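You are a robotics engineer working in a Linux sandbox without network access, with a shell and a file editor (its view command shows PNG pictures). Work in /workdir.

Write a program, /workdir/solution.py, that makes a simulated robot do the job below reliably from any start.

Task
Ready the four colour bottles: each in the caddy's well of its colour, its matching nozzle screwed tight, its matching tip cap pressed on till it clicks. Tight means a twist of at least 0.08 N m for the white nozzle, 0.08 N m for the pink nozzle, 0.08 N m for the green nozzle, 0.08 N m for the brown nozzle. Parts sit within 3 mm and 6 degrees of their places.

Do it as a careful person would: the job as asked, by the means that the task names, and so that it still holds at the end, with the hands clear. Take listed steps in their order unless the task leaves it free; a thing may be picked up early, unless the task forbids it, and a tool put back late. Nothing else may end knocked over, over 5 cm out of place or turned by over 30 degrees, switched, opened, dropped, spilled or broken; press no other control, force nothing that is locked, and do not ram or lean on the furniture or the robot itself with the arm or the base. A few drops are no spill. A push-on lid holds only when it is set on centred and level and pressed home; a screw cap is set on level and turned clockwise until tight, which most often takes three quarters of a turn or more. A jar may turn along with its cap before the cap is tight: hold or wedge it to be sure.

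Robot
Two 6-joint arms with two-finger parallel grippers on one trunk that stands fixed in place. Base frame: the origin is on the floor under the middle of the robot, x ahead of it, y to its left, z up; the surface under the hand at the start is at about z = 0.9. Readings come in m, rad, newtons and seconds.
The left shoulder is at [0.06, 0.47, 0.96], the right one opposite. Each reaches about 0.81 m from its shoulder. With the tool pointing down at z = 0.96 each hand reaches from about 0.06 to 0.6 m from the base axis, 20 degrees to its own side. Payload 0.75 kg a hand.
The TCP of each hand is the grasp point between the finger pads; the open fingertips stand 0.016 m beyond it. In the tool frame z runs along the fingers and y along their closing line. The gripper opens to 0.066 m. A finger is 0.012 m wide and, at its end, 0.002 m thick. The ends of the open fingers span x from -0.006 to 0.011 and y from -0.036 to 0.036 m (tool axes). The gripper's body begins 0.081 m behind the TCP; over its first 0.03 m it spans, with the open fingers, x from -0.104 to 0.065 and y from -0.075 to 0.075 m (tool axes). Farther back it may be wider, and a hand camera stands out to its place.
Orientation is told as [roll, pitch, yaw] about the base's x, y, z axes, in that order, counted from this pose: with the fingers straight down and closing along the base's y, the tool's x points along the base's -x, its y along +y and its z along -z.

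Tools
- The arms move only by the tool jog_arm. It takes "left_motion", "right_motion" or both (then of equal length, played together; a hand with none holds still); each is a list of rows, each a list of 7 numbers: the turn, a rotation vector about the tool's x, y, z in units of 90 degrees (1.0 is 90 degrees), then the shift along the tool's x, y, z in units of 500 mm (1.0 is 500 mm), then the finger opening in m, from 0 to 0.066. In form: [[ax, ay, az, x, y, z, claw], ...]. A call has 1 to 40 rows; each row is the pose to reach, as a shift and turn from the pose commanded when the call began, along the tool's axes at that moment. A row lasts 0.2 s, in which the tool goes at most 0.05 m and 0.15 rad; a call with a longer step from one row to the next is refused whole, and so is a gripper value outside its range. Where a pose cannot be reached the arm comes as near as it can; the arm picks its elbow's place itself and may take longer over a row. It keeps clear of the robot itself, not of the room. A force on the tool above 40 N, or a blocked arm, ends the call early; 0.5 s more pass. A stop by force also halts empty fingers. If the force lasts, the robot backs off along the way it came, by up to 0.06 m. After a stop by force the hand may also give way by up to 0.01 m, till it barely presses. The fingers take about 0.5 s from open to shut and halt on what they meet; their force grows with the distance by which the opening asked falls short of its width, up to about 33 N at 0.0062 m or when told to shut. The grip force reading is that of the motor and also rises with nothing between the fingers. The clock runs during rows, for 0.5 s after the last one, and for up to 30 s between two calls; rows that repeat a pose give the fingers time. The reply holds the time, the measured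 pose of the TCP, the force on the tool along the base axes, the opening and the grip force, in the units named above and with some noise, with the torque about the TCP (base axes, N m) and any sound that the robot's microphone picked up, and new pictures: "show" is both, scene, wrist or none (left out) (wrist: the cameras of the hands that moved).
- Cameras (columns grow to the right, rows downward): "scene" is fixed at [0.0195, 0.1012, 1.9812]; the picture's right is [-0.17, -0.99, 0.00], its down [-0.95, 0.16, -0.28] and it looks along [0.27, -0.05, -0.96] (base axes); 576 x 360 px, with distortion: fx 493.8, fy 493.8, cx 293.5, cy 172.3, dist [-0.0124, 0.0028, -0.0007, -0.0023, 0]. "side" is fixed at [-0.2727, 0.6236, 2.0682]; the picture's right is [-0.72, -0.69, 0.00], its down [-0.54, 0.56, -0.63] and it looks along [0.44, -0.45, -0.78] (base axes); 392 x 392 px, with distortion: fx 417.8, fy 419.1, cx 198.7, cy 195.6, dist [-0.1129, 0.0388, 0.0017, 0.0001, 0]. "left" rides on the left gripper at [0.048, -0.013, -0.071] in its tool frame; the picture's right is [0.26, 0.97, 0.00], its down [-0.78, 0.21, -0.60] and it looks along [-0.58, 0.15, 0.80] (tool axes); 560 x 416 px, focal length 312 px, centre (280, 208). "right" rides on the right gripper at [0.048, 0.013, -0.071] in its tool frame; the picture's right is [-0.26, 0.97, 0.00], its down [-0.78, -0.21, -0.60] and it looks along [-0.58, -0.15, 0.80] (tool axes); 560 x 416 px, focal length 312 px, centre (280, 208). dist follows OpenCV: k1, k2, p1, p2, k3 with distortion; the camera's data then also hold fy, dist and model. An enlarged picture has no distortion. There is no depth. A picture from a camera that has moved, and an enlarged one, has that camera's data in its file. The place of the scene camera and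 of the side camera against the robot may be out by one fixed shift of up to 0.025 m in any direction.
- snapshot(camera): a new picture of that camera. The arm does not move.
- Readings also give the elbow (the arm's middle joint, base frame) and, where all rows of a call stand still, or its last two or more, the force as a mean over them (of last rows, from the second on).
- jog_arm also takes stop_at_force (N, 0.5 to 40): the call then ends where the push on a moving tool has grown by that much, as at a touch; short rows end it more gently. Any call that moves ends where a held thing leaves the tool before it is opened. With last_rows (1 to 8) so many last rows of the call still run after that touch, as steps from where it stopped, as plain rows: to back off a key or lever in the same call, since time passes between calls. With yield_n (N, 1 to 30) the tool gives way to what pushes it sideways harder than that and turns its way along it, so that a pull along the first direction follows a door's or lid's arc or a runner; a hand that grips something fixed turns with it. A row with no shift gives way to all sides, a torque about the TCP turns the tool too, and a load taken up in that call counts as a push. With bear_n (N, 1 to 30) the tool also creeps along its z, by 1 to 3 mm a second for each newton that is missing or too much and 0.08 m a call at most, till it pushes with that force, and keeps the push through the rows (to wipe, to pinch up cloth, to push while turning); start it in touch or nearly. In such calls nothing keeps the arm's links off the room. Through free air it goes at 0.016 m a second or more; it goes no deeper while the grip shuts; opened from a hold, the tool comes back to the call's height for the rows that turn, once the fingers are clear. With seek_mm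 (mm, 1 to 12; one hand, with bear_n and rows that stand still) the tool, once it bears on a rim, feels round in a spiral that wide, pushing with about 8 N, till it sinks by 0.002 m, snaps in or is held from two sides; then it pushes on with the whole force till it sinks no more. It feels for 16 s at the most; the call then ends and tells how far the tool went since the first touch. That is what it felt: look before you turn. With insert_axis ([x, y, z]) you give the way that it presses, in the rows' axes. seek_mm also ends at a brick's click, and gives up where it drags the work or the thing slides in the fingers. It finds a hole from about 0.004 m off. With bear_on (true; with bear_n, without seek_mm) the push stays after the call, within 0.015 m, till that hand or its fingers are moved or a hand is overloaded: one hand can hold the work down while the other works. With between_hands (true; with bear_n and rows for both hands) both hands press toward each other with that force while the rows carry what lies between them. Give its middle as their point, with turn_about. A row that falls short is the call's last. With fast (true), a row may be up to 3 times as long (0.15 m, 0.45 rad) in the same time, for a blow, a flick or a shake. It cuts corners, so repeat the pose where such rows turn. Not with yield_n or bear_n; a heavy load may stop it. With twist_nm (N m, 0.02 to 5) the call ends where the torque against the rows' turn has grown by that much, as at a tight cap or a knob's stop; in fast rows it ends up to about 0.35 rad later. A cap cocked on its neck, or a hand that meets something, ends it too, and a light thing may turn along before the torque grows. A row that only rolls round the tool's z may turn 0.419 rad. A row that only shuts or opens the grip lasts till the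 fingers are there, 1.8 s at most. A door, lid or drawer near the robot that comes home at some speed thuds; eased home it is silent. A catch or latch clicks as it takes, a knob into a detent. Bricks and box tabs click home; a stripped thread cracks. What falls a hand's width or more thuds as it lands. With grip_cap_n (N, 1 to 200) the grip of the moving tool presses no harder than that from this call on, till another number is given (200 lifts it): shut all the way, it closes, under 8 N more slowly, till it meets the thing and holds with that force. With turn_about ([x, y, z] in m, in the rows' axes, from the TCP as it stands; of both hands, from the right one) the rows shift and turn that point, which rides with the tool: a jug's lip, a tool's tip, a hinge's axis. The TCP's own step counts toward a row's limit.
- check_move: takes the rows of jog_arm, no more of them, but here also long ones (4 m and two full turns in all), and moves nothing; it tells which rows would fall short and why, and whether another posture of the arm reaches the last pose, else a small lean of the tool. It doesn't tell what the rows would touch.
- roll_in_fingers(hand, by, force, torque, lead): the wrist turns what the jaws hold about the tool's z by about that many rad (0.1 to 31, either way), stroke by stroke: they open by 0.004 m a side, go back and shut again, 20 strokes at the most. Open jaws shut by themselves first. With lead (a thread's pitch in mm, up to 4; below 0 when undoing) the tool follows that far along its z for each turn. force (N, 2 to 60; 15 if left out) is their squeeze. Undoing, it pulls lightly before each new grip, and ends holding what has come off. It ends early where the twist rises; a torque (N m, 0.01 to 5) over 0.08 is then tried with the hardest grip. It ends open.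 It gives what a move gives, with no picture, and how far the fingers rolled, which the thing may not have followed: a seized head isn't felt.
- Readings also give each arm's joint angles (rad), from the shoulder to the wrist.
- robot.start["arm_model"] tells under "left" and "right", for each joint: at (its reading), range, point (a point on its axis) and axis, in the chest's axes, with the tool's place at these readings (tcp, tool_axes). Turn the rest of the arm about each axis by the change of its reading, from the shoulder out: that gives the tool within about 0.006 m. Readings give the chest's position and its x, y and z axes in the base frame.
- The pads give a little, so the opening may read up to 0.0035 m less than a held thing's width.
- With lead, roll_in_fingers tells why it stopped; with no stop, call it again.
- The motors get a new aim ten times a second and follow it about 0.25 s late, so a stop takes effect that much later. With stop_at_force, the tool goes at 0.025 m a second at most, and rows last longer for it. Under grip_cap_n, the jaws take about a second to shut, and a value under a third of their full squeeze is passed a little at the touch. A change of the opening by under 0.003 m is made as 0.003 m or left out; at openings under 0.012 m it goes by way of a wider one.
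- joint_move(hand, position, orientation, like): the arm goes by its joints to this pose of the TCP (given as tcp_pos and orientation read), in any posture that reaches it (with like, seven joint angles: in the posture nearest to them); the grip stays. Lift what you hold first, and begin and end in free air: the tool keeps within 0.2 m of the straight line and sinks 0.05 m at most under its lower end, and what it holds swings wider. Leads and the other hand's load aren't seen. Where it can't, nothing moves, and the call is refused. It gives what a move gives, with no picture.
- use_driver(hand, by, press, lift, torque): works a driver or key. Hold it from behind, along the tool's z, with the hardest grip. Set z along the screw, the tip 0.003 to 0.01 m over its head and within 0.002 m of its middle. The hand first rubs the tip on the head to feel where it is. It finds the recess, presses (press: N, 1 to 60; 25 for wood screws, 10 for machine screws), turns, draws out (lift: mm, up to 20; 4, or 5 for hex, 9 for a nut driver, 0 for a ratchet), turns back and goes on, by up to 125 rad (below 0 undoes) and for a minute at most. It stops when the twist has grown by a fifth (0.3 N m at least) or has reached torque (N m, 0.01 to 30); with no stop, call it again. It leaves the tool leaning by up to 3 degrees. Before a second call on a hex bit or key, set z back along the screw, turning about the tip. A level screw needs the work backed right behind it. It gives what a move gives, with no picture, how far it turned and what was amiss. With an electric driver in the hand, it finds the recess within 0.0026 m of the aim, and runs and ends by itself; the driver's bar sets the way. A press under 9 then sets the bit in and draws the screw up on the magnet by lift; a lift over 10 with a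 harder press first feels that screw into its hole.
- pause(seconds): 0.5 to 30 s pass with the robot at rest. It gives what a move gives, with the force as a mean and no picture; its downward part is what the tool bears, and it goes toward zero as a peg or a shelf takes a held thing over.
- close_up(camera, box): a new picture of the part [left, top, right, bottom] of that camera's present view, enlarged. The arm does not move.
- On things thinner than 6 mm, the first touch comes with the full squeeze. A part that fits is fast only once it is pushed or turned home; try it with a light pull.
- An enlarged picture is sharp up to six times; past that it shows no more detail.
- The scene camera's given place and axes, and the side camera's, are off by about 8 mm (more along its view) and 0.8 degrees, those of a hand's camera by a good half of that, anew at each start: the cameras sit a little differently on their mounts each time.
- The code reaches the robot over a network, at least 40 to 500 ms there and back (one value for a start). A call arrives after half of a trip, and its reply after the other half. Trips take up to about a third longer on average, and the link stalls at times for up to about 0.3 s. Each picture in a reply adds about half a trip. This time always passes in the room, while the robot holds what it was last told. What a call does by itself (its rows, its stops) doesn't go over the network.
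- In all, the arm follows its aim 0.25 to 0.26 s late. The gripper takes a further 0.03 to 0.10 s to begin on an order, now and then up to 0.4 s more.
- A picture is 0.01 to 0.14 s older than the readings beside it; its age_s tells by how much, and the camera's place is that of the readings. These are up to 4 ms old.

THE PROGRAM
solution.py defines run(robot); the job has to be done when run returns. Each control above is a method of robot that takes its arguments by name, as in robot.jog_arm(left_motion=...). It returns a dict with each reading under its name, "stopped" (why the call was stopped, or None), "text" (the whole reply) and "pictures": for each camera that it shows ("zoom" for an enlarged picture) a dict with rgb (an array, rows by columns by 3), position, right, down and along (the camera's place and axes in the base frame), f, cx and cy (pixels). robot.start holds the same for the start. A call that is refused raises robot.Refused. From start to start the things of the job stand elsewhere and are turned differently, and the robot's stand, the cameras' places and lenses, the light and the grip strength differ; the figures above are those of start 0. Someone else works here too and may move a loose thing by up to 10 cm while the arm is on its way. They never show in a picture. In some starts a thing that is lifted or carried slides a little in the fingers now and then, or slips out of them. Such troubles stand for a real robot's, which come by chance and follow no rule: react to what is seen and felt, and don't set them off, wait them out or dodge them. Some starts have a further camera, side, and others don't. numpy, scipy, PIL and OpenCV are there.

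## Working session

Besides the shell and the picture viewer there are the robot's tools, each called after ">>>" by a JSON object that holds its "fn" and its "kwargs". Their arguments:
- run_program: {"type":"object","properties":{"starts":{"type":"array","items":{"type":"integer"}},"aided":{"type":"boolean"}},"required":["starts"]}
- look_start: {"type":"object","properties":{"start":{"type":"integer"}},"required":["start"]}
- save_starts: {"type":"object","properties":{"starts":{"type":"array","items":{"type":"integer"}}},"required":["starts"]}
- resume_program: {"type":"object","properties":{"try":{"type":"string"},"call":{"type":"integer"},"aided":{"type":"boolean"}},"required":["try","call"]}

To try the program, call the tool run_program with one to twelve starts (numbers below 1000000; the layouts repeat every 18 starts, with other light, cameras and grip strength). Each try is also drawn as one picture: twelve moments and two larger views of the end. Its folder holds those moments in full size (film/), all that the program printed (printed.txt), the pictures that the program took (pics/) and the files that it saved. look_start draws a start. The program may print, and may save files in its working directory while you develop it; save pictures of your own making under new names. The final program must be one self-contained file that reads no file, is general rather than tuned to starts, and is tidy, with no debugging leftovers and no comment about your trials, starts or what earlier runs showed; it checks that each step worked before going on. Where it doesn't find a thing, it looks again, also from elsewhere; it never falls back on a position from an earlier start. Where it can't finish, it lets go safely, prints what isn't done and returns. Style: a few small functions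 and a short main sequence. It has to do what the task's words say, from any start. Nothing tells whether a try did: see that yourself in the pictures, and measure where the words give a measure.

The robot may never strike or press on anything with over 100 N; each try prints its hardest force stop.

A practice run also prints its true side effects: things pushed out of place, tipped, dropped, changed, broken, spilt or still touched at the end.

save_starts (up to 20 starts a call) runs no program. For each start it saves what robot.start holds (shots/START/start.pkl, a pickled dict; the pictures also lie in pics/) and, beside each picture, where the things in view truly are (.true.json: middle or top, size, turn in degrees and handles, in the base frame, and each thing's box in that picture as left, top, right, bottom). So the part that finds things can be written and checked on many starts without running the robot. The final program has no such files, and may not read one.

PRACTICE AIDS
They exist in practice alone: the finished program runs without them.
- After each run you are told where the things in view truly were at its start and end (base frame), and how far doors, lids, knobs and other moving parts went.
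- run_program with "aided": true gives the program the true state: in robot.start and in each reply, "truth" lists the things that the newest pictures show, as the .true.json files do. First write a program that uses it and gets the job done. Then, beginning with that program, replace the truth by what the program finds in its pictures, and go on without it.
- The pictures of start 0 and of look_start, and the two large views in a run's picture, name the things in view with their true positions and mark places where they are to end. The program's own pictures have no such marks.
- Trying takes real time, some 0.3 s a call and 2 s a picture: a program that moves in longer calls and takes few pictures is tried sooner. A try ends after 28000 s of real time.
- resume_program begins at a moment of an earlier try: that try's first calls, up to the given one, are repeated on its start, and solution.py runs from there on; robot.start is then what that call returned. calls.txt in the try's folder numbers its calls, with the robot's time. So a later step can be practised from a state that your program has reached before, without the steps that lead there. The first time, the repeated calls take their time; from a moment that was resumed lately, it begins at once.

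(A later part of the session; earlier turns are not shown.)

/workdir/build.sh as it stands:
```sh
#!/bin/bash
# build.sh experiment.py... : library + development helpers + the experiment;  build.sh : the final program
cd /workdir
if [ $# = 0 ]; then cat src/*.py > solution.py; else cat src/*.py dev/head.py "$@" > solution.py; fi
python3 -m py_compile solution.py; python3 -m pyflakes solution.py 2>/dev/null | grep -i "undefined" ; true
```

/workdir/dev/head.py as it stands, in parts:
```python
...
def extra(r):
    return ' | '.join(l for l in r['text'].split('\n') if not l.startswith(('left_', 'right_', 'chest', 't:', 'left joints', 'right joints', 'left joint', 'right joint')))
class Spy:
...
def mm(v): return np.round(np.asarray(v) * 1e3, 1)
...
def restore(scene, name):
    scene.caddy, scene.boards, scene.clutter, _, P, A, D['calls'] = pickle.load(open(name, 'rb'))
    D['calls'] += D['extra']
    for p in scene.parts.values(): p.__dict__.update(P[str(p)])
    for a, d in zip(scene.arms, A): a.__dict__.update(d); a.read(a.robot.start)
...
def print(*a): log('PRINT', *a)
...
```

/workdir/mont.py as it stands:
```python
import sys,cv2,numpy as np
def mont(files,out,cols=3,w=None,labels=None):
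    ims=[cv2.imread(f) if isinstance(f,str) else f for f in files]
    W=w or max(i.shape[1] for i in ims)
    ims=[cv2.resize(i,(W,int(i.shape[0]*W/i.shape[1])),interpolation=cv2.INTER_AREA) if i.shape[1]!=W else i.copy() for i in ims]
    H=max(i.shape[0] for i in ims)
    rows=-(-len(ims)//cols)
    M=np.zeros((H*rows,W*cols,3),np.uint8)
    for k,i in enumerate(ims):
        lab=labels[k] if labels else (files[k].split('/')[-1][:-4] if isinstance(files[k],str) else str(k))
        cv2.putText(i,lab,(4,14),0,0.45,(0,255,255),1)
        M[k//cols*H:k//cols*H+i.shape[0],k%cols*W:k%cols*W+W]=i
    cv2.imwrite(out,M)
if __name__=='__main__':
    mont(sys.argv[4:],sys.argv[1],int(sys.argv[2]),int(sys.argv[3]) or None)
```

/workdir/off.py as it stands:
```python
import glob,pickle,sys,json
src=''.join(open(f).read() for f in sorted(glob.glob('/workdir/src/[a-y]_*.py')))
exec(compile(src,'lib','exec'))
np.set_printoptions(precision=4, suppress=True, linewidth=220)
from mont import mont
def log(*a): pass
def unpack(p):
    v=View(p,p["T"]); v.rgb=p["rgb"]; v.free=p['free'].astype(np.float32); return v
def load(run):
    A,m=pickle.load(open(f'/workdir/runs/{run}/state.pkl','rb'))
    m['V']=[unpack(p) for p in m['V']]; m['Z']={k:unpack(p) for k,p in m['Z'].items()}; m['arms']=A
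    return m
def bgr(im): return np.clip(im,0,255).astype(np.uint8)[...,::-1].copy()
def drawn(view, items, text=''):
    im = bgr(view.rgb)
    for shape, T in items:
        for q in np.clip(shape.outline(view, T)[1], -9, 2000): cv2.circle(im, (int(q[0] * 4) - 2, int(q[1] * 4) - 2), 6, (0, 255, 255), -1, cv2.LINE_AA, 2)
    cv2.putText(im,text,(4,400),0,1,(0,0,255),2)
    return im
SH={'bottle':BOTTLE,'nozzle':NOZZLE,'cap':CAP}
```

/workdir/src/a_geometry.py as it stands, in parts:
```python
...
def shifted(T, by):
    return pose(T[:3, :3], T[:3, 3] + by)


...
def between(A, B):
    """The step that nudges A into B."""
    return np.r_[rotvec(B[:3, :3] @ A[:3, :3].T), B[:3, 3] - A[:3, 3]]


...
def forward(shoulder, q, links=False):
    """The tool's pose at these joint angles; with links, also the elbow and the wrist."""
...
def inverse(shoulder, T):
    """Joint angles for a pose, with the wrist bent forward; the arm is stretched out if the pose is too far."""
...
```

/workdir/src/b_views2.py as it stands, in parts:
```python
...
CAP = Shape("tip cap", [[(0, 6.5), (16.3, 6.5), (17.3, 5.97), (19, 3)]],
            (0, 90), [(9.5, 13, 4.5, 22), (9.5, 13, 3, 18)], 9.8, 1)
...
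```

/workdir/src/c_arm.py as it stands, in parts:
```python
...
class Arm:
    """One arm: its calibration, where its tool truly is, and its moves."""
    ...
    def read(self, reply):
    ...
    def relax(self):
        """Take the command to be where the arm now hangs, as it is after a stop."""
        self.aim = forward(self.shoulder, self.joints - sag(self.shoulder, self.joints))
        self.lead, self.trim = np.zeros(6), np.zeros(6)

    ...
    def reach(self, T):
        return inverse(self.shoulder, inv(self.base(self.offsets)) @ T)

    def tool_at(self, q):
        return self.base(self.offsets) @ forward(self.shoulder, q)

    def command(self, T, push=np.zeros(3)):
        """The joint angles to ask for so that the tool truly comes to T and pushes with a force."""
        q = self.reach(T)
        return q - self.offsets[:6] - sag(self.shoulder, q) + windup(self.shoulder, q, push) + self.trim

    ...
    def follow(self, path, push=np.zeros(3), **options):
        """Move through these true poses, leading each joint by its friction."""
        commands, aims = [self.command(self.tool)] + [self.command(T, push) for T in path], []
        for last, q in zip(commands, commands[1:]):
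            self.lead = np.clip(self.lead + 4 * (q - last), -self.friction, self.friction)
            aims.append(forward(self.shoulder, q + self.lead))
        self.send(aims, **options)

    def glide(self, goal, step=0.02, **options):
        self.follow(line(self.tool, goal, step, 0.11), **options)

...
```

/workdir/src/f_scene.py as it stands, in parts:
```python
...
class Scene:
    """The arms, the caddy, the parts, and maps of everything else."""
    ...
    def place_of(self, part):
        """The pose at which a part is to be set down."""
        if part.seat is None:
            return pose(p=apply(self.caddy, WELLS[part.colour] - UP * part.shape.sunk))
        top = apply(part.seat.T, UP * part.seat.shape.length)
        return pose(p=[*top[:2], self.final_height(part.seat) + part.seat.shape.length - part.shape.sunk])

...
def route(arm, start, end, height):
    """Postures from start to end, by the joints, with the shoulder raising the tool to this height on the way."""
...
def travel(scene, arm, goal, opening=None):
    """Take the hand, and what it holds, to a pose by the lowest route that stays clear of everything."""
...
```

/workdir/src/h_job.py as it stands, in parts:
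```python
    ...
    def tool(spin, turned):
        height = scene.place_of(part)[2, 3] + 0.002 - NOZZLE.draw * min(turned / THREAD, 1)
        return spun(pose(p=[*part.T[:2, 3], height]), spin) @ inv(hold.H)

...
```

```bash
cd /workdir; awk '$1>1000' runs/038_start13/log.txt | cut -c1-190; sed -n '1275,1330p' runs/038_start13/calls.txt | cut -c1-150
```

```text
1002  1819    !! jog_arm stopped in row 4 (left hand): the torque grew by the amount asked; the commanded pose is now the measured one stopped in row 4 (left hand): the torque grew by the am
1004  1821  stroke 0/18 True left p [ 437.   160.3 1040.1] F [-1.3  1.9 -1.2] M [-0.04 -0.02 -0.04] w 41.8
1009  1826  observe white nozzle share 0.88 moved [-0.1 -0.9  1.1] 0.5deg est-truth [-0.1  7.8  0.7] z1.0410 tilt 0/2
1009  1826  == saved ready_nozzle white nozzle True
1009  1826  plan brown tip cap right lean 90 roll 0 None
1014  1844  observe brown tip cap share 0.99 moved [-1.2  0.  -0.7] 0.8deg est-truth [ 6.3  6.8 -1.1] z0.9150 tilt 90/90
1023  1853  closed in [ 0.2 -0.3  0.3] right p [ 375.  -232.3  926. ] F [0.1 0.2 1.4] M [-0.03 -0.01  0.05] w 22.0
1026  1856  hold brown tip cap share 1.00 moved [-0.3 -0.1  1.2] 0.8deg est-truth [ 6.   6.7 -0.5] z0.9440 tilt 90/90
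1029  1862  hold brown tip cap share 0.98 moved [-1.2  2.5  0.3] 0.4deg est-truth [2.2 8.4 2.9] z1.0870 tilt 0/0
1033  1866  observe brown nozzle share 0.76 moved [ 0.1 -4.2  0.2] 0.3deg est-truth [ 3.2  2.9 -0.2] z1.0410 tilt 0/0
1037  1871    push [-0. -0. -4.] off [ 0.  -0.3 13.7] [ 2.  -0.4 -0.2] right p [ 364.4  -46.  1076.7] F [ 0.2 -1.3 14. ] M [ 0.19  0.02 -0.07] w 12.1
1038  1872    push [-0. -0. -8.] off [ 0.5 -0.4 11.1] [ 1.8 -0.1 -0. ] right p [ 364.9  -46.1 1074.1] F [ 1.2 -1.4 14.3] M [0.27 0.01 0.09] w 12.1
1038  1872  lowered 9.5 right p [ 364.9  -46.1 1074.1] F [ 1.2 -1.4 14.3] M [0.27 0.01 0.09] w 12.1
1041  1875  hold brown tip cap share 0.95 moved [-0.5  0.6  1.8] 13.6deg est-truth [2.7 8.8 2.8] z1.0870 tilt 15/14
1044  1877  observe brown nozzle share 0.76 moved [ 0.4 -0.9  0.2] 0.2deg est-truth [ 3.6  2.  -0.2] z1.0410 tilt 0/0
1048  1882    push [-0. -0. -4.] off [ 0.5  0.5 13.4] [ 1.9 -0.7 -0.2] right p [ 365.5  -46.2 1077.9] F [ 1.7 -0.3 15.2] M [0.2  0.09 0.  ] w 12.1
1049  1883    push [-0. -0. -8.] off [ 0.5  0.4 13. ] [ 1.5 -0.1 -0.4] right p [ 365.5  -46.3 1077.5] F [ 1.3 -2.8 17.2] M [0.29 0.04 0.07] w 12.1
1049  1883  lowered 11.3 right p [ 365.5  -46.3 1077.5] F [ 1.3 -2.8 17.2] M [0.29 0.04 0.07] w 12.1
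1052  1886  hold brown tip cap share 1.00 moved [ 0.5 -1.4  0.2] 3.4deg est-truth [2.9 7.5 1.4] z1.0870 tilt 4/3
1054  1887  observe brown nozzle share 0.74 moved [0.2 0.  0.1] 0.0deg est-truth [ 3.8  2.1 -0.3] z1.0410 tilt 0/0
1057  1892    push [-0. -0. -4.] off [-0.2  1.  13.1] [ 1.7 -0.4 -0.2] right p [ 364.4  -44.1 1078.2] F [ 1.3  0.7 14.9] M [0.17 0.12 0.03] w 12.1
1058  1893    push [-0. -0. -8.] off [-0.2  0.9 13. ] [ 1.8 -0.5 -0.3] right p [ 364.4  -44.2 1078. ] F [ 0.3  1.2 18.3] M [ 0.16 -0.02 -0.06] w 12.1
1058  1893  lowered 11.3 right p [ 364.4  -44.2 1078. ] F [ 0.3  1.2 18.3] M [ 0.16 -0.02 -0.06] w 12.1
1059  1894  PRINT the brown tip cap does not go into its place
1066  1907  lowered -1.7 right p [ 436.  -158.5  924.6] F [-0.7  0.2  3.2] M [-0.01  0.06  0.03] w 12.1
1071  1915  inspect tip cap brown share 0.92 moved [ 1.8  0.6 -3.6] 89.8deg est-truth [ 7.   8.  -0.5] z0.9150 tilt 90/90
1071  1915  plan brown tip cap right lean 90 roll 0 None
1074  1924  observe brown tip cap share 1.00 moved [-2.5 -0.8 -1.1] 0.3deg est-truth [ 4.5  7.2 -1.6] z0.9150 tilt 90/90
1085  1935  closed in [ 0.5 -0.5 -0.8] right p [ 437.1 -160.4  924.4] F [-1.1 -0.9  1.8] M [ 0.08 -0.07 -0.06] w 22.3
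1088  1938  hold brown tip cap share 1.00 moved [-0.   0.5  2. ] 0.0deg est-truth [ 4.3  7.1 -1. ] z0.9440 tilt 90/90
1091  1945  hold brown tip cap share 0.92 moved [-1.8  1.8  0.1] 0.5deg est-truth [2.3 8.5 1.9] z1.0850 tilt 1/1
1098  1951  observe brown nozzle share 0.64 moved [-0.3 -1.3  0.1] 0.3deg est-truth [ 3.5  0.8 -0.3] z1.0410 tilt 0/0
1106  1960    push [-0. -0. -4.] off [ 0.8 -0.  13.2] [ 1.9 -0.4 -0.3] right p [ 365.   -46.5 1076.7] F [ 0.1 -1.2 12.2] M [0.13 0.06 0.1 ] w 12.1
1107  1961    push [-0. -0. -8.] off [ 2.2 -1.2  8.6] [ 1.1 -0.4 -0.5] right p [ 366.5  -47.6 1072.1] F [ 0.3 -1.6 12.7] M [0.25 0.04 0.09] w 12.1
1107  1961  lowered 6.8 right p [ 366.5  -47.6 1072.1] F [ 0.3 -1.6 12.7] M [0.25 0.04 0.09] w 12.1
1110  1963  hold brown tip cap share 0.77 moved [ 1.1 -5.9 -2.3] 19.3deg est-truth [ 3.7  2.2 -2.7] z1.0870 tilt 27/19
1113  1966  observe brown nozzle share 0.68 moved [ 0.5 -1.2 -0. ] 0.2deg est-truth [ 3.  -0.4 -0.4] z1.0410 tilt 0/1
1117  1971  lowered 0.7 right p [ 363.6  -38.7 1070.1] F [ 1.7 -0.4  4.2] M [-0.08  0.03  0.03] w 12.1
1118  1972    push [-0. -0. -8.] off [-0.1  0.  -1.1] [-0.  -0.3  0. ] right p [ 363.5  -38.7 1069. ] F [-0.8 -2.5 10.8] M [-0.02 -0.02 -0.01] w 12.1
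1119  1974    push [ -0.  -0. -14.] off [ 0.1  0.1 -2. ] [-0.2  0.3 -0.2] right p [ 363.6  -38.6 1068.1] F [ 0.8 -0.1 14.3] M [-0.02 -0.04  0.07] w 12.1
1120  1975    push [ -0.  -0. -20.] off [-0.   0.1 -2.2] [-0.3  0.2 -0.2] right p [ 363.5  -38.6 1068. ] F [ 0.6 -0.1 21.3] M [0.08 0.07 0.  ] w 12.1
1121  1976    !! jog_arm None heard: snap
1121  1976    push [ -0.  -0. -25.] off [ 0.3  0.3 -4. ] [-0.4  0.1 -0. ] right p [ 363.9  -38.4 1066.1] F [ 0.6  1.1 25.4] M [ 0.07  0.01 -0.04] w 12.1
1122  1977  pressed True right p [ 364.2  -38.3 1066.1] F [0.2 0.7 3.4] M [-0.04  0.    0.1 ] w 12.1
1125  1981  == saved ready_cap brown tip cap True
1125  1981  plan green tip cap right lean 90 roll 1 None
1128  1989  observe green tip cap share 1.00 moved [ 0.8 -1.2  0.8] 0.0deg est-truth [8.7 4.7 0.4] z0.9150 tilt 90/90
1130  1992  closed in [ 0.5  0.5 -0.7] right p [ 345.1 -274.6  926.4] F [0.7 0.7 1. ] M [-0.06  0.05  0.05] w 22.0
1133  1995  hold green tip cap share 1.00 moved [0.3 0.  0.6] 0.8deg est-truth [ 8.3  5.1 -0.1] z0.9450 tilt 90/91
1137  2008  hold green tip cap share 0.99 moved [0.3 0.5 0.5] 0.3deg est-truth [2.4 7.1 0.3] z1.0920 tilt 0/0
1140  2010  observe green nozzle share 0.95 moved [1.7 0.4 0.1] 0.5deg est-truth [ 3.1  6.6 -0.3] z1.0410 tilt 0/1
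1145  2016  lowered 1.3 right p [ 376.2   31.8 1060.7] F [0.5 1.6 2.7] M [-0.04  0.03  0.04] w 12.1
1146  2017    push [-0. -0. -8.] off [-0.1 -0.  -0.2] [-0.  -0.1 -0.1] right p [ 376.1   31.8 1060.4] F [ 1.1  0.7 12.1] M [-0.02 -0.08 -0.02] w 12.1
1147  2018    push [ -0.  -0. -14.] off [-0.1  0.3 -0.5] [-0.1 -0.3 -0.1] right p [ 376.1   32.1 1060.2] F [ 1.4  1.3 17.3] M [ 0.   -0.12 -0.05] w 12.1
1148  2020    !! jog_arm None heard: snap
1148  2020    push [ -0.  -0. -20.] off [-0.2  0.2 -9.1] [-1.   0.5  0.2] right p [ 376.    32.  1051.6] F [-1.3 -2.  18.7] M [ 0.04 -0.27  0.  ] w 12.1
1149  2021  pressed True right p [ 376.1   31.8 1051.3] F [0.4 1.  3.6] M [ 0.04 -0.02  0.06] w 11.8
1152  2024  == saved ready_cap green tip cap True
1152  2024  plan pink tip cap right lean 60 roll 1 None
1156  2037  observe pink tip cap share 1.00 moved [ 0.8 -1.6  0.8] 0.4deg est-truth [7.9 6.4 1.4] z0.9140 tilt 89/90
1160  2042  closed in [-0.8 -0.2  0.2] right p [ 483.4 -217.9  927.3] F [ 2.4  2.  -0.8] M [ 0.06 -0.02  0.02] w 22.0
1163  2044  hold pink tip cap share 1.02 moved [-1.5  0.4  0.7] 1.8deg est-truth [6.7 7.9 1.3] z0.9460 tilt 90/88
1167  2057  hold pink tip cap share 0.87 moved [-0.1 -0.2  2.6] 6.7deg est-truth [-0.3  5.9  5.3] z1.0930 tilt 2/6
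1171  2060  observe pink nozzle share 1.00 moved [-0.2  0.4  0. ] 0.0deg est-truth [ 1.5  7.3 -0.4] z1.0410 tilt 0/0
1178  2068    push [-0. -0. -4.] off [ 0.4  0.2 15.8] [ 1.2 -1.3  0.2] right p [ 403.6   93.4 1075. ] F [ 0.9  1.2 12.1] M [-0.05 -0.06 -0.06] w 12.1
1179  2070    push [-0. -0. -8.] off [ 0.7  0.2 15.8] [ 1.  -1.6  0.2] right p [ 403.8   93.3 1075. ] F [ 1.   2.8 17.3] M [-0.05 -0.09 -0.05] w 12.1
1179  2070  lowered 14.2 right p [ 403.8   93.3 1075. ] F [ 1.   2.8 17.3] M [-0.05 -0.09 -0.05] w 12.1
1182  2072  hold pink tip cap share 0.74 moved [-3.3 -0.7 12.2] 36.7deg est-truth [-1.2  5.7  4.5] z1.0890 tilt 5/1
1189  2079  observe pink nozzle share 1.03 moved [ 0.4 -0.9  0. ] 0.4deg est-truth [ 1.   7.4 -0.4] z1.0410 tilt 0/0
1199  2089    push [-0. -0. -4.] off [-0.  -0.1 17.1] [ 1.4 -1.3  0.4] right p [ 404.2   92.2 1074.9] F [ 0.   2.4 14.8] M [-0.01 -0.14 -0.02] w 12.1
1200  2090    push [-0. -0. -8.] off [-0.1 -1.1 16.9] [ 0.9 -1.6  0.2] right p [ 404.2   91.2 1074.7] F [-1.5 -0.6 19.6] M [ 0.13 -0.17  0.02] w 12.1
1200  2090  lowered 15.3 right p [ 404.2   91.2 1074.7] F [-1.5 -0.6 19.6] M [ 0.13 -0.17  0.02] w 12.1
1203  2093  hold pink tip cap share 0.72 moved [-4.6 -1.2 14.7] 36.5deg est-truth [-0.5  5.8  4. ] z1.0800 tilt 5/3
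1212  2101  observe pink nozzle share 1.00 moved [-0.2  1.1  0. ] 0.1deg est-truth [ 1.8  7.6 -0.4] z1.0410 tilt 0/0
1219  2109    push [-0. -0. -4.] off [-0.2 -0.9 16.8] [ 1.4 -1.5  0.1] right p [ 403.    92.8 1074.4] F [-0.2  3.4 15.6] M [-0.07 -0.14 -0.05] w 12.1
1220  2110    push [-0. -0. -8.] off [-0.8 -1.1  6.3] [ 0.7 -0.4 -0.2] right p [ 402.3   92.6 1063.9] F [-0.7 -0.1 13.5] M [-0.02 -0.13  0.04] w 12.1
1220  2110  lowered 4.4 right p [ 402.3   92.6 1063.9] F [-0.7 -0.1 13.5] M [-0.02 -0.13  0.04] w 12.1
1221  2111  PRINT the pink tip cap does not go into its place
1232  2131    push [-0. -0. -4.] off [ 1.3 -0.4  4.7] [ 0.4 -0.5 -0.2] right p [ 443.6 -158.3  928.2] F [-0.3 -1.8 11.3] M [ 0.02 -0.02  0.07] w 12.1
1233  2132    push [-0. -0. -8.] off [ 0.9 -0.8  3.7] [ 0.2 -0.4 -0.2] right p [ 443.2 -158.7  927.2] F [-1.9 -2.4 13.9] M [ 0.09 -0.16 -0.02] w 12.1
1233  2132  lowered 1.8 right p [ 443.2 -158.7  927.2] F [-1.9 -2.4 13.9] M [ 0.09 -0.16 -0.02] w 12.1
1238  2139  inspect tip cap pink share 1.00 moved [ 0.9  1.9 -1.4] 90.0deg est-truth [ 5.4  6.6 -0.5] z0.9150 tilt 90/90
1238  2139  plan pink tip cap right lean 75 roll 1 None
1240  2145  observe pink tip cap share 1.00 moved [0.8 1.1 0.6] 0.1deg est-truth [6.2 7.7 0.1] z0.9150 tilt 90/90
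1244  2150  closed in [ 0.5 -0.4 -0.9] right p [ 443.6 -157.8  926.3] F [2.9 3.4 0.4] M [-0.03  0.03  0.05] w 22.3
1247  2153  hold pink tip cap share 1.00 moved [0.3 0.8 0.1] 1.3deg est-truth [ 7.4  8.3 -0.5] z0.9430 tilt 90/91
1250  2163  hold pink tip cap share 0.98 moved [-3.2 -0.2  4.7] 10.0deg est-truth [-2.2  5.5  3.7] z1.0920 tilt 1/10
1256  2168  observe pink nozzle share 0.97 moved [-0.2 -0.6  0. ] 0.2deg est-truth [ 1.6  6.9 -0.4] z1.0410 tilt 0/0
1266  2179    push [-0. -0. -4.] off [ 0.8 -1.   6.7] [ 0.2 -0.8 -0.4] right p [ 405.2   92.  1065. ] F [-1.6 -0.6  6.3] M [ 0.03 -0.17 -0.01] w 12.1
1267  2180    push [-0. -0. -8.] off [ 0.9 -0.3  6.2] [ 0.4 -1.1 -0.1] right p [ 405.4   92.7 1064.5] F [-0.7  2.9 12.4] M [-0.01 -0.27 -0.04] w 12.1
1267  2180  lowered 4.4 right p [ 405.4   92.7 1064.5] F [-0.7  2.9 12.4] M [-0.01 -0.27 -0.04] w 12.1
1270  2182  hold pink tip cap share 0.79 moved [-7.1 -1.7  9.6] 30.4deg est-truth [-8.4  4.6 13.7] z1.0830 tilt 9/31
1273  2185  observe pink nozzle share 0.83 moved [-0.3 -0.2  0.1] 0.2deg est-truth [ 2.3  7.8 -0.3] z1.0410 tilt 0/0
1276  2189  lowered 1.4 right p [ 415.2   97.  1052.7] F [-0.4  0.8  1.4] M [-0.03  0.19 -0.05] w 12.1
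1277  2190    push [-0. -0. -8.] off [-0.1  0.1 -2.8] [-0.1  0.  -0.1] right p [ 415.1   97.1 1049.9] F [-1.  -1.3 10.6] M [-0.11  0.31 -0.05] w 12.1
1278  2192    push [ -0.  -0. -14.] off [-0.2  0.3 -2.8] [-0.2 -0.1  0.1] right p [ 414.9   97.3 1049.8] F [-0.1  1.2 15.5] M [-0.09  0.34 -0.21] w 12.1
1279  2193    push [ -0.  -0. -20.] off [-0.2  0.5 -2.9] [-0.2 -0.1  0.1] right p [ 415.    97.5 1049.8] F [-0.8  0.6 24.3] M [-0.18  0.58 -0.2 ] w 12.1
1280  2194    push [ -0.  -0. -25.] off [-0.2  0.5 -2.9] [-0.4 -0.1  0.1] right p [ 415.    97.5 1049.8] F [-0.8  1.7 29.5] M [-0.23  0.7  -0.31] w 12.1
1281  2196    push [ -0.  -0. -30.] off [-0.1  0.4 -2.9] [-0.4 -0.2  0.2] right p [ 415.    97.4 1049.8] F [-0.3  1.4 33.8] M [-0.31  0.74 -0.35] w 12.1
1282  2197  pressed False right p [ 413.7   98.2 1050. ] F [-1.5  1.5  3.8] M [-0.12  0.37 -0.07] w 12.1
1284  2199  !! jog_arm None heard: thud
1286  2201  observe pink tip cap share 0.43 moved [2.6 0.5 0.2] 0.1deg est-truth [-88.8   4.7 155.7] z0.9070 tilt 90/0
1289  2213  PRINT the right arm did not get to [ 0.27 -0.47  1.17]
1290  2216  PRINT the right arm did not get to [ 0.27 -0.47  1.17]
1291  2221  PRINT the right arm did not get to [ 0.27 -0.47  1.17]
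1292  2224  PRINT the right arm did not get to [ 0.27 -0.47  1.17]
1292  2224  == saved ready_cap pink tip cap False
1292  2224  plan white tip cap right lean 120 roll 1 [0.707 0.707 0.    0.333 0.133 0.906]
1294  2258  PRINT the right arm did not get to [ 0.35  -0.189  0.962]
1294  2258  plan white tip cap right lean 120 roll 1 [0.707 0.707 0.    0.333 0.133 0.906]
1298  2291  PRINT the right arm did not get to [ 0.35  -0.189  0.962]
1298  2291  plan white tip cap right lean 120 roll 1 [0.707 0.707 0.    0.333 0.133 0.906]
1302  2325  PRINT the right arm did not get to [ 0.35  -0.189  0.962]
1302  2325  plan white tip cap right lean 120 roll 1 [0.707 0.707 0.    0.333 0.133 0.906]
1306  2357  PRINT the right arm did not get to [ 0.35  -0.189  0.962]
1306  2357  plan white tip cap right lean 120 roll 1 [0.707 0.707 0.    0.333 0.133 0.906]
1310  2389  PRINT the right arm did not get to [ 0.35  -0.189  0.962]
1310  2389  == saved ready_cap white tip cap False
1313  2395  PRINT the right arm did not get to [ 0.27 -0.47  1.17]
1316  2400  PRINT the right arm did not get to [ 0.27 -0.47  1.17]
1319  2404  PRINT the right arm did not get to [ 0.27 -0.47  1.17]
1322  2408  PRINT the right arm did not get to [ 0.27 -0.47  1.17]
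1325  2411  PRINT the right arm did not get to [ 0.27 -0.47  1.17]
1325  2411  == saved park  False
1325  2411  PRINT Not done: white tip cap, pink tip cap
1275 2187.2 s jog_arm
1276 2189.1 s jog_arm
1277 2190.4 s jog_arm
1278 2191.7 s jog_arm
1279 2193.0 s jog_arm
1280 2194.3 s jog_arm
1281 2195.6 s jog_arm
1282 2196.9 s jog_arm
1283 2197.8 s jog_arm
1284 2199.1 s jog_arm
1285 2200.6 s jog_arm
1286 2200.8 s close_up
1287 2206.2 s jog_arm
1288 2211.2 s jog_arm
1289 2212.7 s jog_arm
1290 2216.5 s jog_arm
1291 2221.0 s jog_arm
1292 2224.5 s jog_arm
1293 2256.1 s jog_arm
1294 2257.6 s jog_arm
1295 2285.9 s jog_arm
1296 2289.0 s jog_arm
1297 2289.9 s jog_arm
1298 2290.8 s jog_arm
1299 2320.6 s jog_arm
1300 2323.5 s jog_arm
1301 2324.4 s jog_arm
1302 2325.2 s jog_arm
1303 2354.4 s jog_arm
1304 2355.5 s jog_arm
1305 2356.6 s jog_arm
1306 2357.4 s jog_arm
1307 2385.9 s jog_arm
1308 2387.1 s jog_arm
1309 2387.9 s jog_arm
1310 2388.8 s jog_arm
1311 2390.4 s jog_arm
1312 2391.7 s jog_arm
1313 2394.8 s jog_arm
1314 2396.0 s jog_arm
1315 2398.4 s jog_arm
1316 2400.3 s jog_arm
1317 2401.4 s jog_arm
1318 2402.9 s jog_arm
1319 2404.4 s jog_arm
1320 2405.4 s jog_arm
1321 2406.7 s jog_arm
1322 2407.8 s jog_arm
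1323 2408.8 s jog_arm
1324 2410.1 s jog_arm
1325 2411.2 s jog_arm
```

```bash
cd /workdir; cut -d'|' -f1 runs/038_start9/settle.txt | sed -n 1,200p | awk 'NF>3' | cut -c1-160 | head -70
```

```text
117 left -1.4,1.8,-0.8 0.4,-0.5,-0.0 
119 left 1.4,-0.6,1.5 -0.4,-0.6,-0.0 
128 left -0.4,0.1,-2.2 -0.5,-0.3,-1.0 
142 left 0.0,0.9,-0.2 0.5,-1.4,-0.1 0.4,0.7,0.1 -0.8,-0.5,-0.4 -0.7,-0.6,-0.7 0.5,0.1,-0.7 
145 left 1.1,-0.3,1.1 -0.8,-0.2,-1.4 -1.0,0.4,-1.0 
156 left -0.9,0.3,0.4 -0.4,-0.6,1.9 -0.4,-0.8,2.0 0.5,-0.3,1.2 
169 left 1.0,-1.1,1.5 -0.1,0.0,-1.8 -0.6,0.7,-2.1 0.9,0.3,0.6 1.8,0.1,1.3 0.4,0.3,0.5 
172 left -1.4,-0.1,0.7 -1.1,-0.1,-1.5 -0.0,0.5,-1.4 
186 left 1.3,-0.5,-3.6 0.3,-1.2,-3.0 -0.7,-1.1,-2.3 2.1,2.0,-0.9 0.9,0.6,3.2 -1.4,-0.4,3.3 -1.6,1.0,-3.1 0.3,0.5,-2.3 
196 left 0.6,1.6,-2.0 0.0,-0.2,3.5 0.6,0.3,0.8 
199 left 1.0,1.6,-1.1 0.0,0.7,0.5 -1.1,-0.7,0.2 
208 left -0.1,-0.5,-2.7 -0.1,-0.2,-3.5 -0.2,0.9,-0.9 -0.1,-0.5,0.4 
263 right 0.0,-0.9,1.3 -1.1,0.3,-2.4 -1.3,0.5,-1.3 -0.9,0.6,-1.2 -0.4,-0.1,-1.0 
273 right -0.7,-0.3,2.8 -0.2,-0.3,0.2 
277 right -0.4,-0.4,-1.6 -0.3,-0.8,-0.5 0.1,0.5,-0.3 
288 right 0.9,1.6,0.7 2.2,-0.7,0.4 0.0,-0.4,-1.0 
290 right -0.8,-0.7,-1.1 -0.2,-0.0,0.7 
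298 right -0.2,-0.1,-1.9 -2.2,0.6,-1.2 0.4,0.7,-0.6 
305 right 0.5,-1.0,-1.2 0.2,-0.2,-1.0 
343 right -1.2,-0.3,-0.8 0.9,0.2,-0.1 1.0,0.2,-0.0 -1.5,0.5,-1.4 -0.3,-0.7,-0.5 0.3,-0.1,0.1 
345 right -0.7,0.2,0.8 0.5,0.3,0.9 
353 right -1.2,-1.0,-2.2 0.6,-0.1,0.4 
370 right -0.7,0.0,-0.5 0.5,0.6,0.6 1.3,-1.1,1.0 
383 right -0.9,-0.6,0.9 0.2,-1.1,-1.8 1.1,-1.2,0.5 -0.3,1.3,0.4 -1.1,0.5,0.5 -0.6,0.2,-0.0 
386 right 0.0,0.4,-1.4 0.4,0.2,-1.1 
397 right -0.8,-0.3,-2.6 0.3,0.0,-2.3 0.3,-0.1,0.2 
400 right 0.9,-1.0,1.0 0.9,-1.2,-1.1 0.3,-0.6,0.2 
416 right -0.7,1.4,0.4 1.3,-1.0,-1.5 -0.6,-0.1,0.3 
430 right -0.6,-1.0,-1.6 -0.5,-0.8,-0.2 
439 right -1.0,1.1,-0.4 -1.3,0.2,-1.6 -0.7,0.3,-1.0 
448 right -0.3,-0.3,-2.1 -1.2,0.4,-2.0 -1.1,-0.0,-1.6 0.0,0.5,0.2 
455 right 1.3,-0.9,2.5 0.6,-0.1,0.2 
464 right -0.4,-0.1,-2.4 -1.1,-0.3,0.1 0.0,0.0,-4.0 0.3,-0.0,2.4 
479 right -0.0,-1.2,-1.6 0.3,0.3,-0.7 
482 right 0.6,-0.8,-0.8 0.2,-0.9,-0.7 -0.2,1.0,-0.5 
494 right -1.5,-1.1,-2.5 -0.2,-1.9,-3.3 0.6,-1.1,0.3 0.9,-1.0,0.9 0.3,-0.1,-0.8 
497 right -0.7,0.2,-1.1 -0.5,0.4,-0.9 
508 right -1.0,-0.6,1.7 -0.2,0.2,1.2 
517 right -1.6,0.6,1.3 -0.4,0.0,1.2 0.5,-0.3,0.7 
524 right -0.4,0.0,-1.2 -0.5,0.1,-0.0 
539 right 1.3,-0.7,0.5 -0.7,0.1,-1.6 -0.7,-1.6,-0.5 0.6,-0.2,-0.1 
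560 right 1.4,-0.2,-3.6 1.6,-0.1,-3.6 0.3,0.1,1.3 -1.1,0.6,0.7 
568 right -1.2,-0.3,-1.0 1.1,-1.2,-1.5 0.7,0.0,1.2 
590 right 2.1,1.2,-0.7 1.1,1.8,-0.4 0.2,0.3,-1.1 
593 right 0.1,0.1,2.0 4.1,-0.5,-1.5 1.7,-1.3,-1.2 
608 right -3.2,0.7,-2.1 2.4,-3.5,-0.7 0.8,-2.0,-0.3 1.5,-0.7,0.8 -0.5,0.2,-3.1 -1.3,-0.4,1.2 0.2,0.9,2.0 -0.1,-0.0,-1.4 
612 right 0.1,-1.7,-3.8 -1.1,0.9,-1.0 0.1,-0.2,0.6 
621 right 0.6,-0.6,1.5 1.3,-0.8,0.9 0.1,-0.2,0.7 
633 right -0.8,1.8,1.6 -1.0,0.4,-0.8 -0.5,0.0,-0.7 
636 right 0.8,0.2,0.4 -0.3,0.6,0.6 
652 left -1.1,-0.3,0.7 -0.1,0.1,1.8 -0.1,1.6,-0.3 -0.9,0.5,3.5 0.4,-0.9,2.0 0.0,0.6,1.1 
662 left -1.9,-1.0,1.3 0.6,-1.1,0.5 1.3,-1.5,1.0 -0.5,0.0,1.0 
675 left -1.6,0.5,1.1 -0.4,0.0,-0.5 
683 left -1.1,0.2,-1.4 0.0,-0.3,0.1 
693 left 0.7,1.1,1.0 -1.1,-0.6,0.5 0.5,-0.3,-0.6 
721 right 3.7,0.1,-0.7 2.5,1.8,-0.2 1.7,-0.6,0.7 -0.6,-0.8,-3.1 -1.1,-2.9,-1.4 4.4,2.2,4.5 1.7,-0.5,1.2 -0.9,-0.3,-1.4 
724 right -1.0,-0.5,-0.7 2.7,1.3,1.9 0.6,0.1,0.2 
734 right -0.1,0.7,2.0 -0.8,0.7,-0.4 -0.3,-0.0,-2.8 0.4,0.3,-1.0 
751 right 1.5,0.0,2.4 0.4,1.7,-0.2 0.3,1.2,1.5 0.6,-0.1,0.3 
754 right 0.1,-0.0,1.8 -0.5,0.1,-1.5 -0.4,0.0,-1.4 
766 right -0.5,-3.4,0.3 -0.4,-2.2,-3.9 -0.3,-1.7,-3.5 -0.2,-1.5,-1.1 0.1,-0.6,-0.1 
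775 right 1.4,-1.3,0.7 -0.5,-2.3,-2.6 -0.1,1.0,-2.0 -1.0,-0.9,3.2 0.7,-2.1,2.0 1.6,1.7,-0.4 -0.6,-0.4,-2.1 1.2,-0.5,-0.0 
790 right 4.4,0.6,0.0 3.8,0.2,-0.9 2.0,-0.1,-0.6 0.0,0.1,0.8 
793 right -1.3,1.6,0.8 -1.1,1.7,0.8 0.4,2.2,0.4 
807 right 2.0,-3.4,-2.3 1.1,0.9,-1.4 -2.5,1.3,-1.1 5.5,-0.7,7.0 1.5,0.9,-0.1 -2.4,2.3,-1.4 -0.5,0.4,0.9 2.2,-0.8,1.8 
819 right -0.6,-0.8,0.5 1.7,-0.6,-0.1 1.3,-1.0,-1.0 0.5,0.1,0.2 
822 right -0.9,1.1,2.7 0.4,0.2,-1.4 1.4,0.3,0.5 
836 right -1.1,-3.9,3.9 -0.4,-3.0,0.5 -0.6,-2.6,-2.6 -0.6,-2.3,-1.3 -0.7,-1.0,0.0 0.7,3.3,-0.1 -0.4,-0.5,-0.6 
842 right -0.8,-0.7,-0.0 2.0,0.4,0.7 1.6,-1.8,-4.2 -0.5,-1.2,-1.4 -0.5,0.2,0.9 
859 right 3.0,1.6,-1.7 2.1,1.4,-1.5 -0.3,-1.0,0.3 0.1,-1.3,0.3 0.0,-0.9,0.3 0.6,-0.1,0.5 
```

```bash
cd /workdir; grep -n "restore" dev/*.py | head -5; cat > dev/x7.py <<'EOF'
def run(robot):
  try:
    scene = Scene(Spy(robot)); restore(scene, '/workdir/runs/038_start13/s1152.pkl')
    arm = scene.arms[0]; arm.relax(); arm.opening = .022
    log('offsets', arm.offsets, 'friction', arm.friction)
    log('joints', arm.reply['right_joint angles'], 'posture', arm.posture, 'left', scene.arms[1].tool[:3, 3])
    log(robot.start.get('arm_model', {}).get('right', {}).get('range'))
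    path = route(arm, arm.posture, arm.reach(arm.home), 1.16)
    for k in range(0, len(path), 3):
        arm.follow([arm.tool_at(q) for q in path[k:k + 3]])
        log(k, 'asked', arm.command(arm.tool_at(path[min(k + 2, len(path) - 1)])), 'got', arm.reply['right_joint angles'], mm(between(arm.aim, arm.reading)), extra(arm.reply)[:150])
    q = arm.command(arm.home); T = forward(arm.shoulder, q)
    like = np.insert(q * arm.signs, 2, 0)
    r = arm.robot.joint_move(hand='right', position=T[:3, 3].tolist(), orientation=Rotation.from_matrix(T[:3, :3] @ np.diag([-1, 1, -1])).as_euler('xyz').tolist(), like=like.tolist())
    arm.read(r); log('joint_move', like, r['right_joint angles'], mm(between(arm.home, arm.tool)), extra(r)[:300])
    arm.aim = T; arm.lead = arm.lead * 0
    for goal in (shifted(arm.home, X * .05), arm.home):
        arm.glide(goal); log(mm(between(goal, arm.tool)))
  except Exception: log(traceback.format_exc())
EOF
python3 - <<'EOF'
import pickle
import sys; sys.path.insert(0,'/workdir')
from off import *
s=pickle.load(open('/workdir/shots/0/start.pkl','rb'))
print(s['arm_model']['right']['range'], s['arm_model']['left']['range'])
for n in ('s1152','s1292','s1325'):
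    d=pickle.load(open(f'/workdir/runs/038_start13/{n}.pkl','rb')); a=d[5][0]; print(a['offsets'],a['friction'],a['trim'],a['aim'][:3,3])
EOF
sed -i 's/^K=dict/K=dict/' src/b_views2.py; grep -n "Scene(Spy\|restore" dev/x[1-5].py | head
```

```text
dev/head.py:89:def restore(scene, name):
dev/x1.py:13:    scene = Scene(Spy(robot)); restore(scene, '/workdir/runs/028_start0/s0113.pkl')
dev/x2.py:2:    scene = Scene(Spy(robot)); restore(scene, '/workdir/runs/028_start0/s0213.pkl')
dev/x3.py:2:    scene = Scene(Spy(robot)); restore(scene, '/workdir/runs/028_start0/s0113.pkl')
dev/x4.py:2:    scene = Scene(Spy(robot)); restore(scene, '/workdir/runs/028_start0/s0213.pkl')
[[-3.05433, 3.05433], [-1.81514, 1.22173], [0.0, 0.0], [0.03491, 3.10669], [-3.05433, 3.05433], [-1.8326, 2.19911], [-3.05433, 3.05433]] [[-3.05433, 3.05433], [-1.81514, 1.22173], [0.0, 0.0], [0.03491, 3.10669], [-3.05433, 3.05433], [-1.8326, 2.19911], [-3.05433, 3.05433]]
[ 0.0395  0.0053 -0.0165 -0.0711 -0.0404 -0.0639 -0.0066  0.0005 -0.0005  0.0015  0.0004] [0.0049 0.0134 0.011  0.0044 0.0026 0.0086] [ 0.0004 -0.0046  0.0028  0.0034  0.0024 -0.0007] [ 0.3461 -0.0013  1.0604]
[ 0.0395  0.0053 -0.0165 -0.0711 -0.0404 -0.0639 -0.0066  0.0005 -0.0005  0.0015  0.0004] [0.005  0.0148 0.0051 0.0009 0.0016 0.0005] [-0.0012 -0.0063  0.0056 -0.001   0.002   0.0044] [ 0.2602 -0.4671  1.1663]
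[ 0.0395  0.0053 -0.0165 -0.0711 -0.0404 -0.0639 -0.0066  0.0005 -0.0005  0.0015  0.0004] [0.005  0.0148 0.0051 0.0009 0.0016 0.0005] [-0.0012 -0.0063  0.0056 -0.001   0.002   0.0044] [ 0.2618 -0.4672  1.169 ]
dev/x1.py:13:    scene = Scene(Spy(robot)); restore(scene, '/workdir/runs/028_start0/s0113.pkl')
dev/x2.py:2:    scene = Scene(Spy(robot)); restore(scene, '/workdir/runs/028_start0/s0213.pkl')
dev/x3.py:2:    scene = Scene(Spy(robot)); restore(scene, '/workdir/runs/028_start0/s0113.pkl')
dev/x4.py:2:    scene = Scene(Spy(robot)); restore(scene, '/workdir/runs/028_start0/s0213.pkl')
dev/x5.py:3:    scene = Scene(Spy(robot)); restore(scene, '/workdir/runs/035_start8/s0499.pkl')
```

View /workdir/runs/038_start13/film.png

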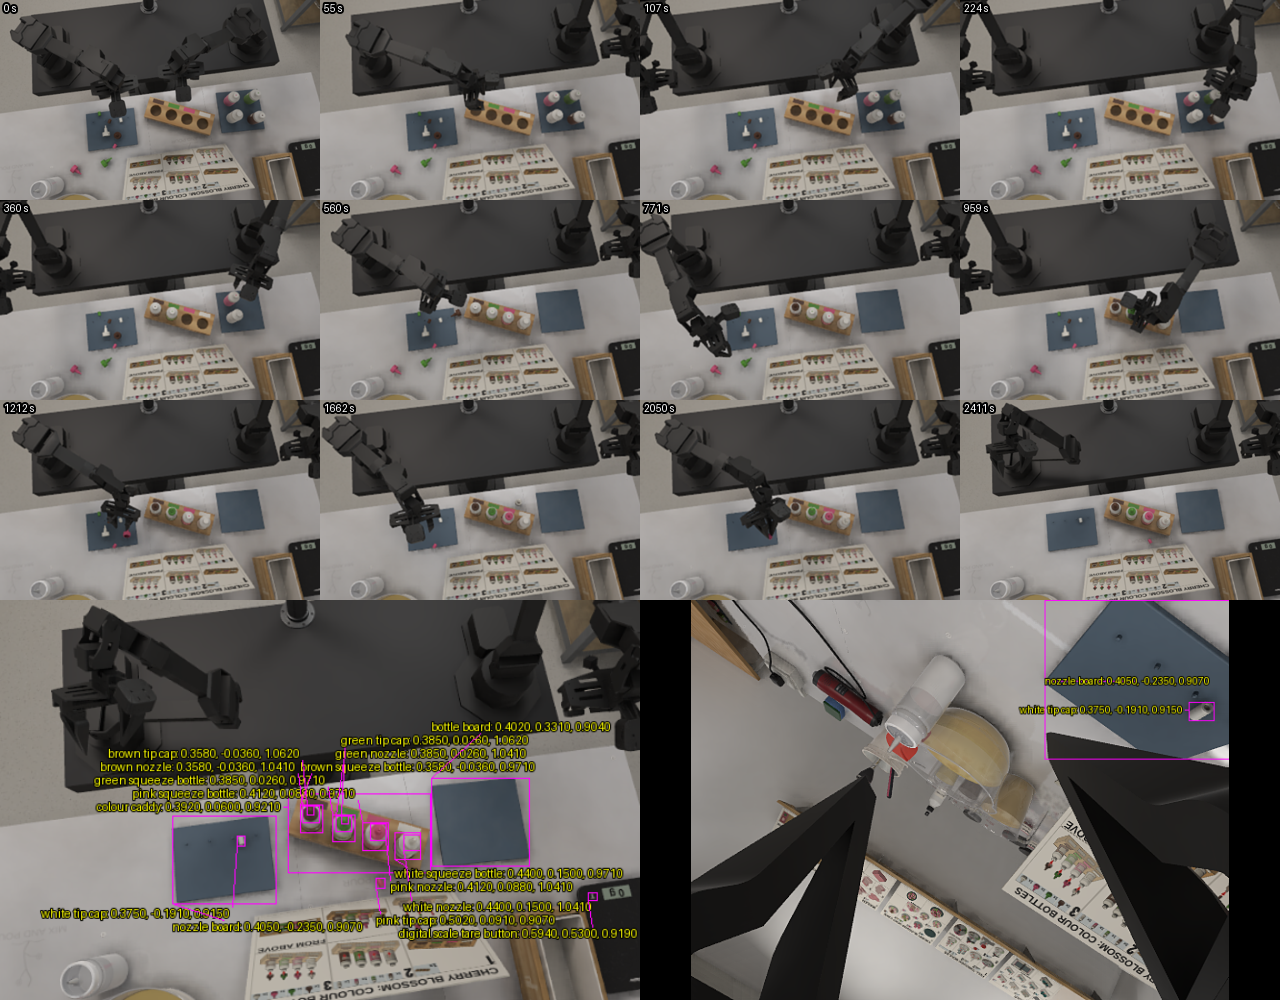

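```bash
cd /workdir; ./build.sh dev/x7.py
```

```text
(no output)
```

>>> {"fn": "resume_program", "kwargs": {"try": "038_start13", "call": 1286, "aided": true}}

```text
start 13: the program ran to its end; ended at 2224 s after 20 calls; force stops 0; side effects: none; picture: runs/042_start13/film.png
truly, at the start (base frame, m): colour caddy middle [0.392, 0.061, 0.921], turned -114.0 degrees; white squeeze bottle middle [0.43, 0.286, 0.967], turned -140.0 degrees; pink squeeze bottle middle [0.355, 0.288, 0.967], turned -94.0 degrees; green squeeze bottle middle [0.359, 0.378, 0.967], turned -86.0 degrees; brown squeeze bottle middle [0.449, 0.374, 0.967], turned -78.0 degrees; white nozzle middle [0.411, -0.256, 0.923], turned 180.0 degrees; pink nozzle middle [0.558, -0.39, 0.915], turned 48.0 degrees; green nozzle middle [0.537, -0.263, 0.915], turned 120.0 degrees; brown nozzle middle [0.437, -0.21, 0.93], turned -90.0 degrees; white tip cap middle [0.374, -0.19, 0.914], turned -173.0 degrees; pink tip cap middle [0.479, -0.226, 0.914], turned -37.0 degrees; green tip cap middle [0.333, -0.279, 0.914], turned 5.0 degrees; brown tip cap middle [0.371, -0.239, 0.914], turned -25.0 degrees; nozzle board middle [0.405, -0.235, 0.907], turned -90.0 degrees; bottle board middle [0.402, 0.331, 0.904], turned -92.0 degrees; colour bottle leaflet middle [0.631, 0.029, 1.033], turned -90.0 degrees
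truly, at the end (base frame, m): colour caddy middle [0.392, 0.06, 0.921], turned -114.0 degrees; white squeeze bottle middle [0.44, 0.15, 0.971], turned 10.0 degrees; pink squeeze bottle middle [0.412, 0.088, 0.971], turned -110.0 degrees; green squeeze bottle middle [0.385, 0.026, 0.971], turned 102.0 degrees; brown squeeze bottle middle [0.357, -0.036, 0.971], turned 162.0 degrees; white nozzle middle [0.44, 0.15, 1.041], turned 173.0 degrees; pink nozzle middle [0.412, 0.088, 1.041], turned 55.0 degrees; green nozzle middle [0.385, 0.026, 1.041], turned -130.0 degrees; brown nozzle middle [0.357, -0.036, 1.041], turned -52.0 degrees; white tip cap middle [0.375, -0.191, 0.915], turned -83.0 degrees; pink tip cap middle [0.502, 0.091, 0.907], turned -68.0 degrees; green tip cap middle [0.385, 0.026, 1.062], turned 169.0 degrees; brown tip cap middle [0.357, -0.036, 1.062], turned -108.0 degrees; bottle board middle [0.402, 0.331, 0.904], turned -92.0 degrees; nozzle cap middle [0.604, -0.482, 1.061], turned -70.0 degrees; nozzle board middle [0.405, -0.235, 0.907], turned -90.0 degrees
truly, parts that move: digital scale tare button slides from 0 (shut) to 2 (open) mm: -0 at the start, -0 to -0 on the way, -0 at the end
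```

```bash
cd /workdir; cut -c1-250 runs/042_start13/log.txt
```

```text
1154  2201  offsets [ 0.039  0.005 -0.017 -0.071 -0.04  -0.064 -0.007  0.    -0.001  0.001  0.   ] friction [0.005 0.013 0.011 0.004 0.003 0.009]
1154  2201  joints [1.297, 0.709, 0.0, 1.309, -1.866, 1.218, -0.97] posture [ 1.336  0.714  1.292 -1.937  1.178 -1.034] left [0.263 0.468 1.172]
1154  2201  [[-3.05433, 3.05433], [-1.81514, 1.22173], [0.0, 0.0], [0.03491, 3.10669], [-3.05433, 3.05433], [-1.8326, 2.19911], [-3.05433, 3.05433]]
1155  2203  0 asked [ 1.297  0.551  1.298 -1.873  1.221 -0.97 ] got [1.3, 0.56, 0.0, 1.307, -1.861, 1.222, -0.974] [-34.6  21.8  -0.8   2.4   2.2 -24. ] 
1156  2204  3 asked [ 1.26   0.481  1.306 -1.821  1.241 -0.943] got [1.26, 0.494, 0.0, 1.316, -1.806, 1.244, -0.944] [-32.3  18.    1.4   0.5   6.5 -18.1] 
1157  2205  6 asked [ 1.15   0.404  1.332 -1.663  1.303 -0.86 ] got [1.15, 0.412, 0.0, 1.349, -1.655, 1.302, -0.859] [-29.5  17.8   8.    0.9   5.8 -15.5] 
1158  2207  9 asked [ 1.04   0.328  1.358 -1.506  1.365 -0.778] got [1.038, 0.335, 0.0, 1.379, -1.499, 1.365, -0.768] [-22.3  18.1   6.5   1.7   5.2 -15.2] 
1159  2208  12 asked [ 0.93   0.252  1.384 -1.348  1.427 -0.696] got [0.93, 0.257, 0.0, 1.405, -1.339, 1.429, -0.691] [-21.4  23.4   7.    0.9   4.7 -13.9] 
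1160  2209  15 asked [ 0.82   0.176  1.41  -1.19   1.489 -0.613] got [0.817, 0.175, 0.0, 1.438, -1.178, 1.487, -0.604] [-13.5  23.1   7.5   1.1   2.8 -13.3] 
1161  2211  18 asked [ 0.71   0.1    1.436 -1.032  1.552 -0.531] got [0.705, 0.099, 0.0, 1.463, -1.021, 1.55, -0.529] [-12.7  26.6   8.3   1.6   2.  -12. ] 
1162  2212  21 asked [ 0.6    0.024  1.462 -0.874  1.614 -0.449] got [0.595, 0.021, 0.0, 1.487, -0.862, 1.609, -0.443] [ -7.2  22.2  11.5   1.8   2.4 -10.6] 
1163  2213  24 asked [ 0.49  -0.052  1.488 -0.715  1.676 -0.366] got [0.482, -0.054, 0.0, 1.508, -0.702, 1.67, -0.37] [-3.2 24.2 13.5  2.3  1.5 -9. ] 
1164  2214  27 asked [ 0.38  -0.128  1.514 -0.557  1.739 -0.284] got [0.368, -0.127, 0.0, 1.529, -0.545, 1.738, -0.291] [-0.5 22.4 10.7  2.7  0.5 -7.3] 
1165  2216  30 asked [ 0.27  -0.204  1.54  -0.398  1.802 -0.202] got [0.255, -0.209, 0.0, 1.56, -0.384, 1.796, -0.213] [ 5.5 17.1 13.9  2.1 -0.3 -6.7] 
1166  2217  33 asked [ 0.16  -0.28   1.566 -0.239  1.864 -0.119] got [0.145, -0.284, 0.0, 1.583, -0.227, 1.864, -0.131] [ 6.  17.4 14.7  1.7 -0.6 -5.5] 
1167  2218  36 asked [ 0.049 -0.356  1.592 -0.08   1.927 -0.037] got [0.03, -0.363, 0.0, 1.611, -0.068, 1.927, -0.054] [ 7.3 12.2 16.2  1.4 -1.3 -4.8] 
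1168  2220  39 asked [-0.061 -0.431  1.618  0.078  1.99   0.045] got [-0.082, -0.436, 0.0, 1.634, 0.089, 1.991, 0.028] [ 5.8  8.5 11.9  1.9 -2.2 -3.8] 
1169  2220  42 asked [-0.061 -0.431  1.618  0.078  1.99   0.045] got [-0.082, -0.419, 0.0, 1.63, 0.084, 1.993, 0.03] [11.9 19.5  3.5 -2.1 -2.8 -7.2] 
1170  2222  joint_move [-0.061 -0.431  0.     1.618  0.078  1.99   0.045] [-0.068, -0.419, 0.0, 1.63, 0.084, 1.995, 0.038] [ 4.2 10.8  2.2  1.3 -0.7 -2.9] 
1171  2223  [-6.1  1.1 -5.3  2.  -0.6 -2.6]
1172  2224  [ 3.5 -4.1  5.2 -1.4  0.2 -0. ]
```

```bash
cd /workdir; cat > dev/x7.py <<'EOF'
def run(robot):
  try:
    scene = Scene(Spy(robot)); restore(scene, '/workdir/runs/038_start13/s1292.pkl')
    arm = scene.arms[0]; arm.relax(); arm.opening = .022
    p = scene.parts[CAP, 'pink']; p.T = scene.place_of(p); p.seated = True
    _s = Arm.send
    def send(self, aims, **o):
        log('rows', len(aims))
        for k in range(0, len(aims), 21):
            _s(self, aims[k:k + 21], **o)
            log(k, 'asked', inverse(arm.shoulder, self.aim), 'got', arm.reply['right_joint angles'], mm(between(arm.aim, arm.reading)), extra(arm.reply)[:150])
    Arm.send = send
    _f = Arm.follow
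    def follow(self, path, *a, **o):
        for T in path[::2]: log('   ', self.reach(T), T[:3, 3])
        _f(self, path, *a, **o)
    Arm.follow = follow
    try: travel(scene, arm, arm.home)
    except Trouble as t: log(t)
    q = arm.command(arm.home); T = forward(arm.shoulder, q)
    like = np.insert(q * arm.signs, 2, 0)
    r = arm.robot.joint_move(hand='right', position=T[:3, 3].tolist(), orientation=Rotation.from_matrix(T[:3, :3] @ np.diag([-1, 1, -1])).as_euler('xyz').tolist(), like=like.tolist())
    arm.read(r); log('joint_move', like, r['right_joint angles'], mm(between(arm.home, arm.tool)), extra(r)[:300])
  except Exception: log(traceback.format_exc())
EOF
./build.sh dev/x7.py
```

```text
(no output)
```

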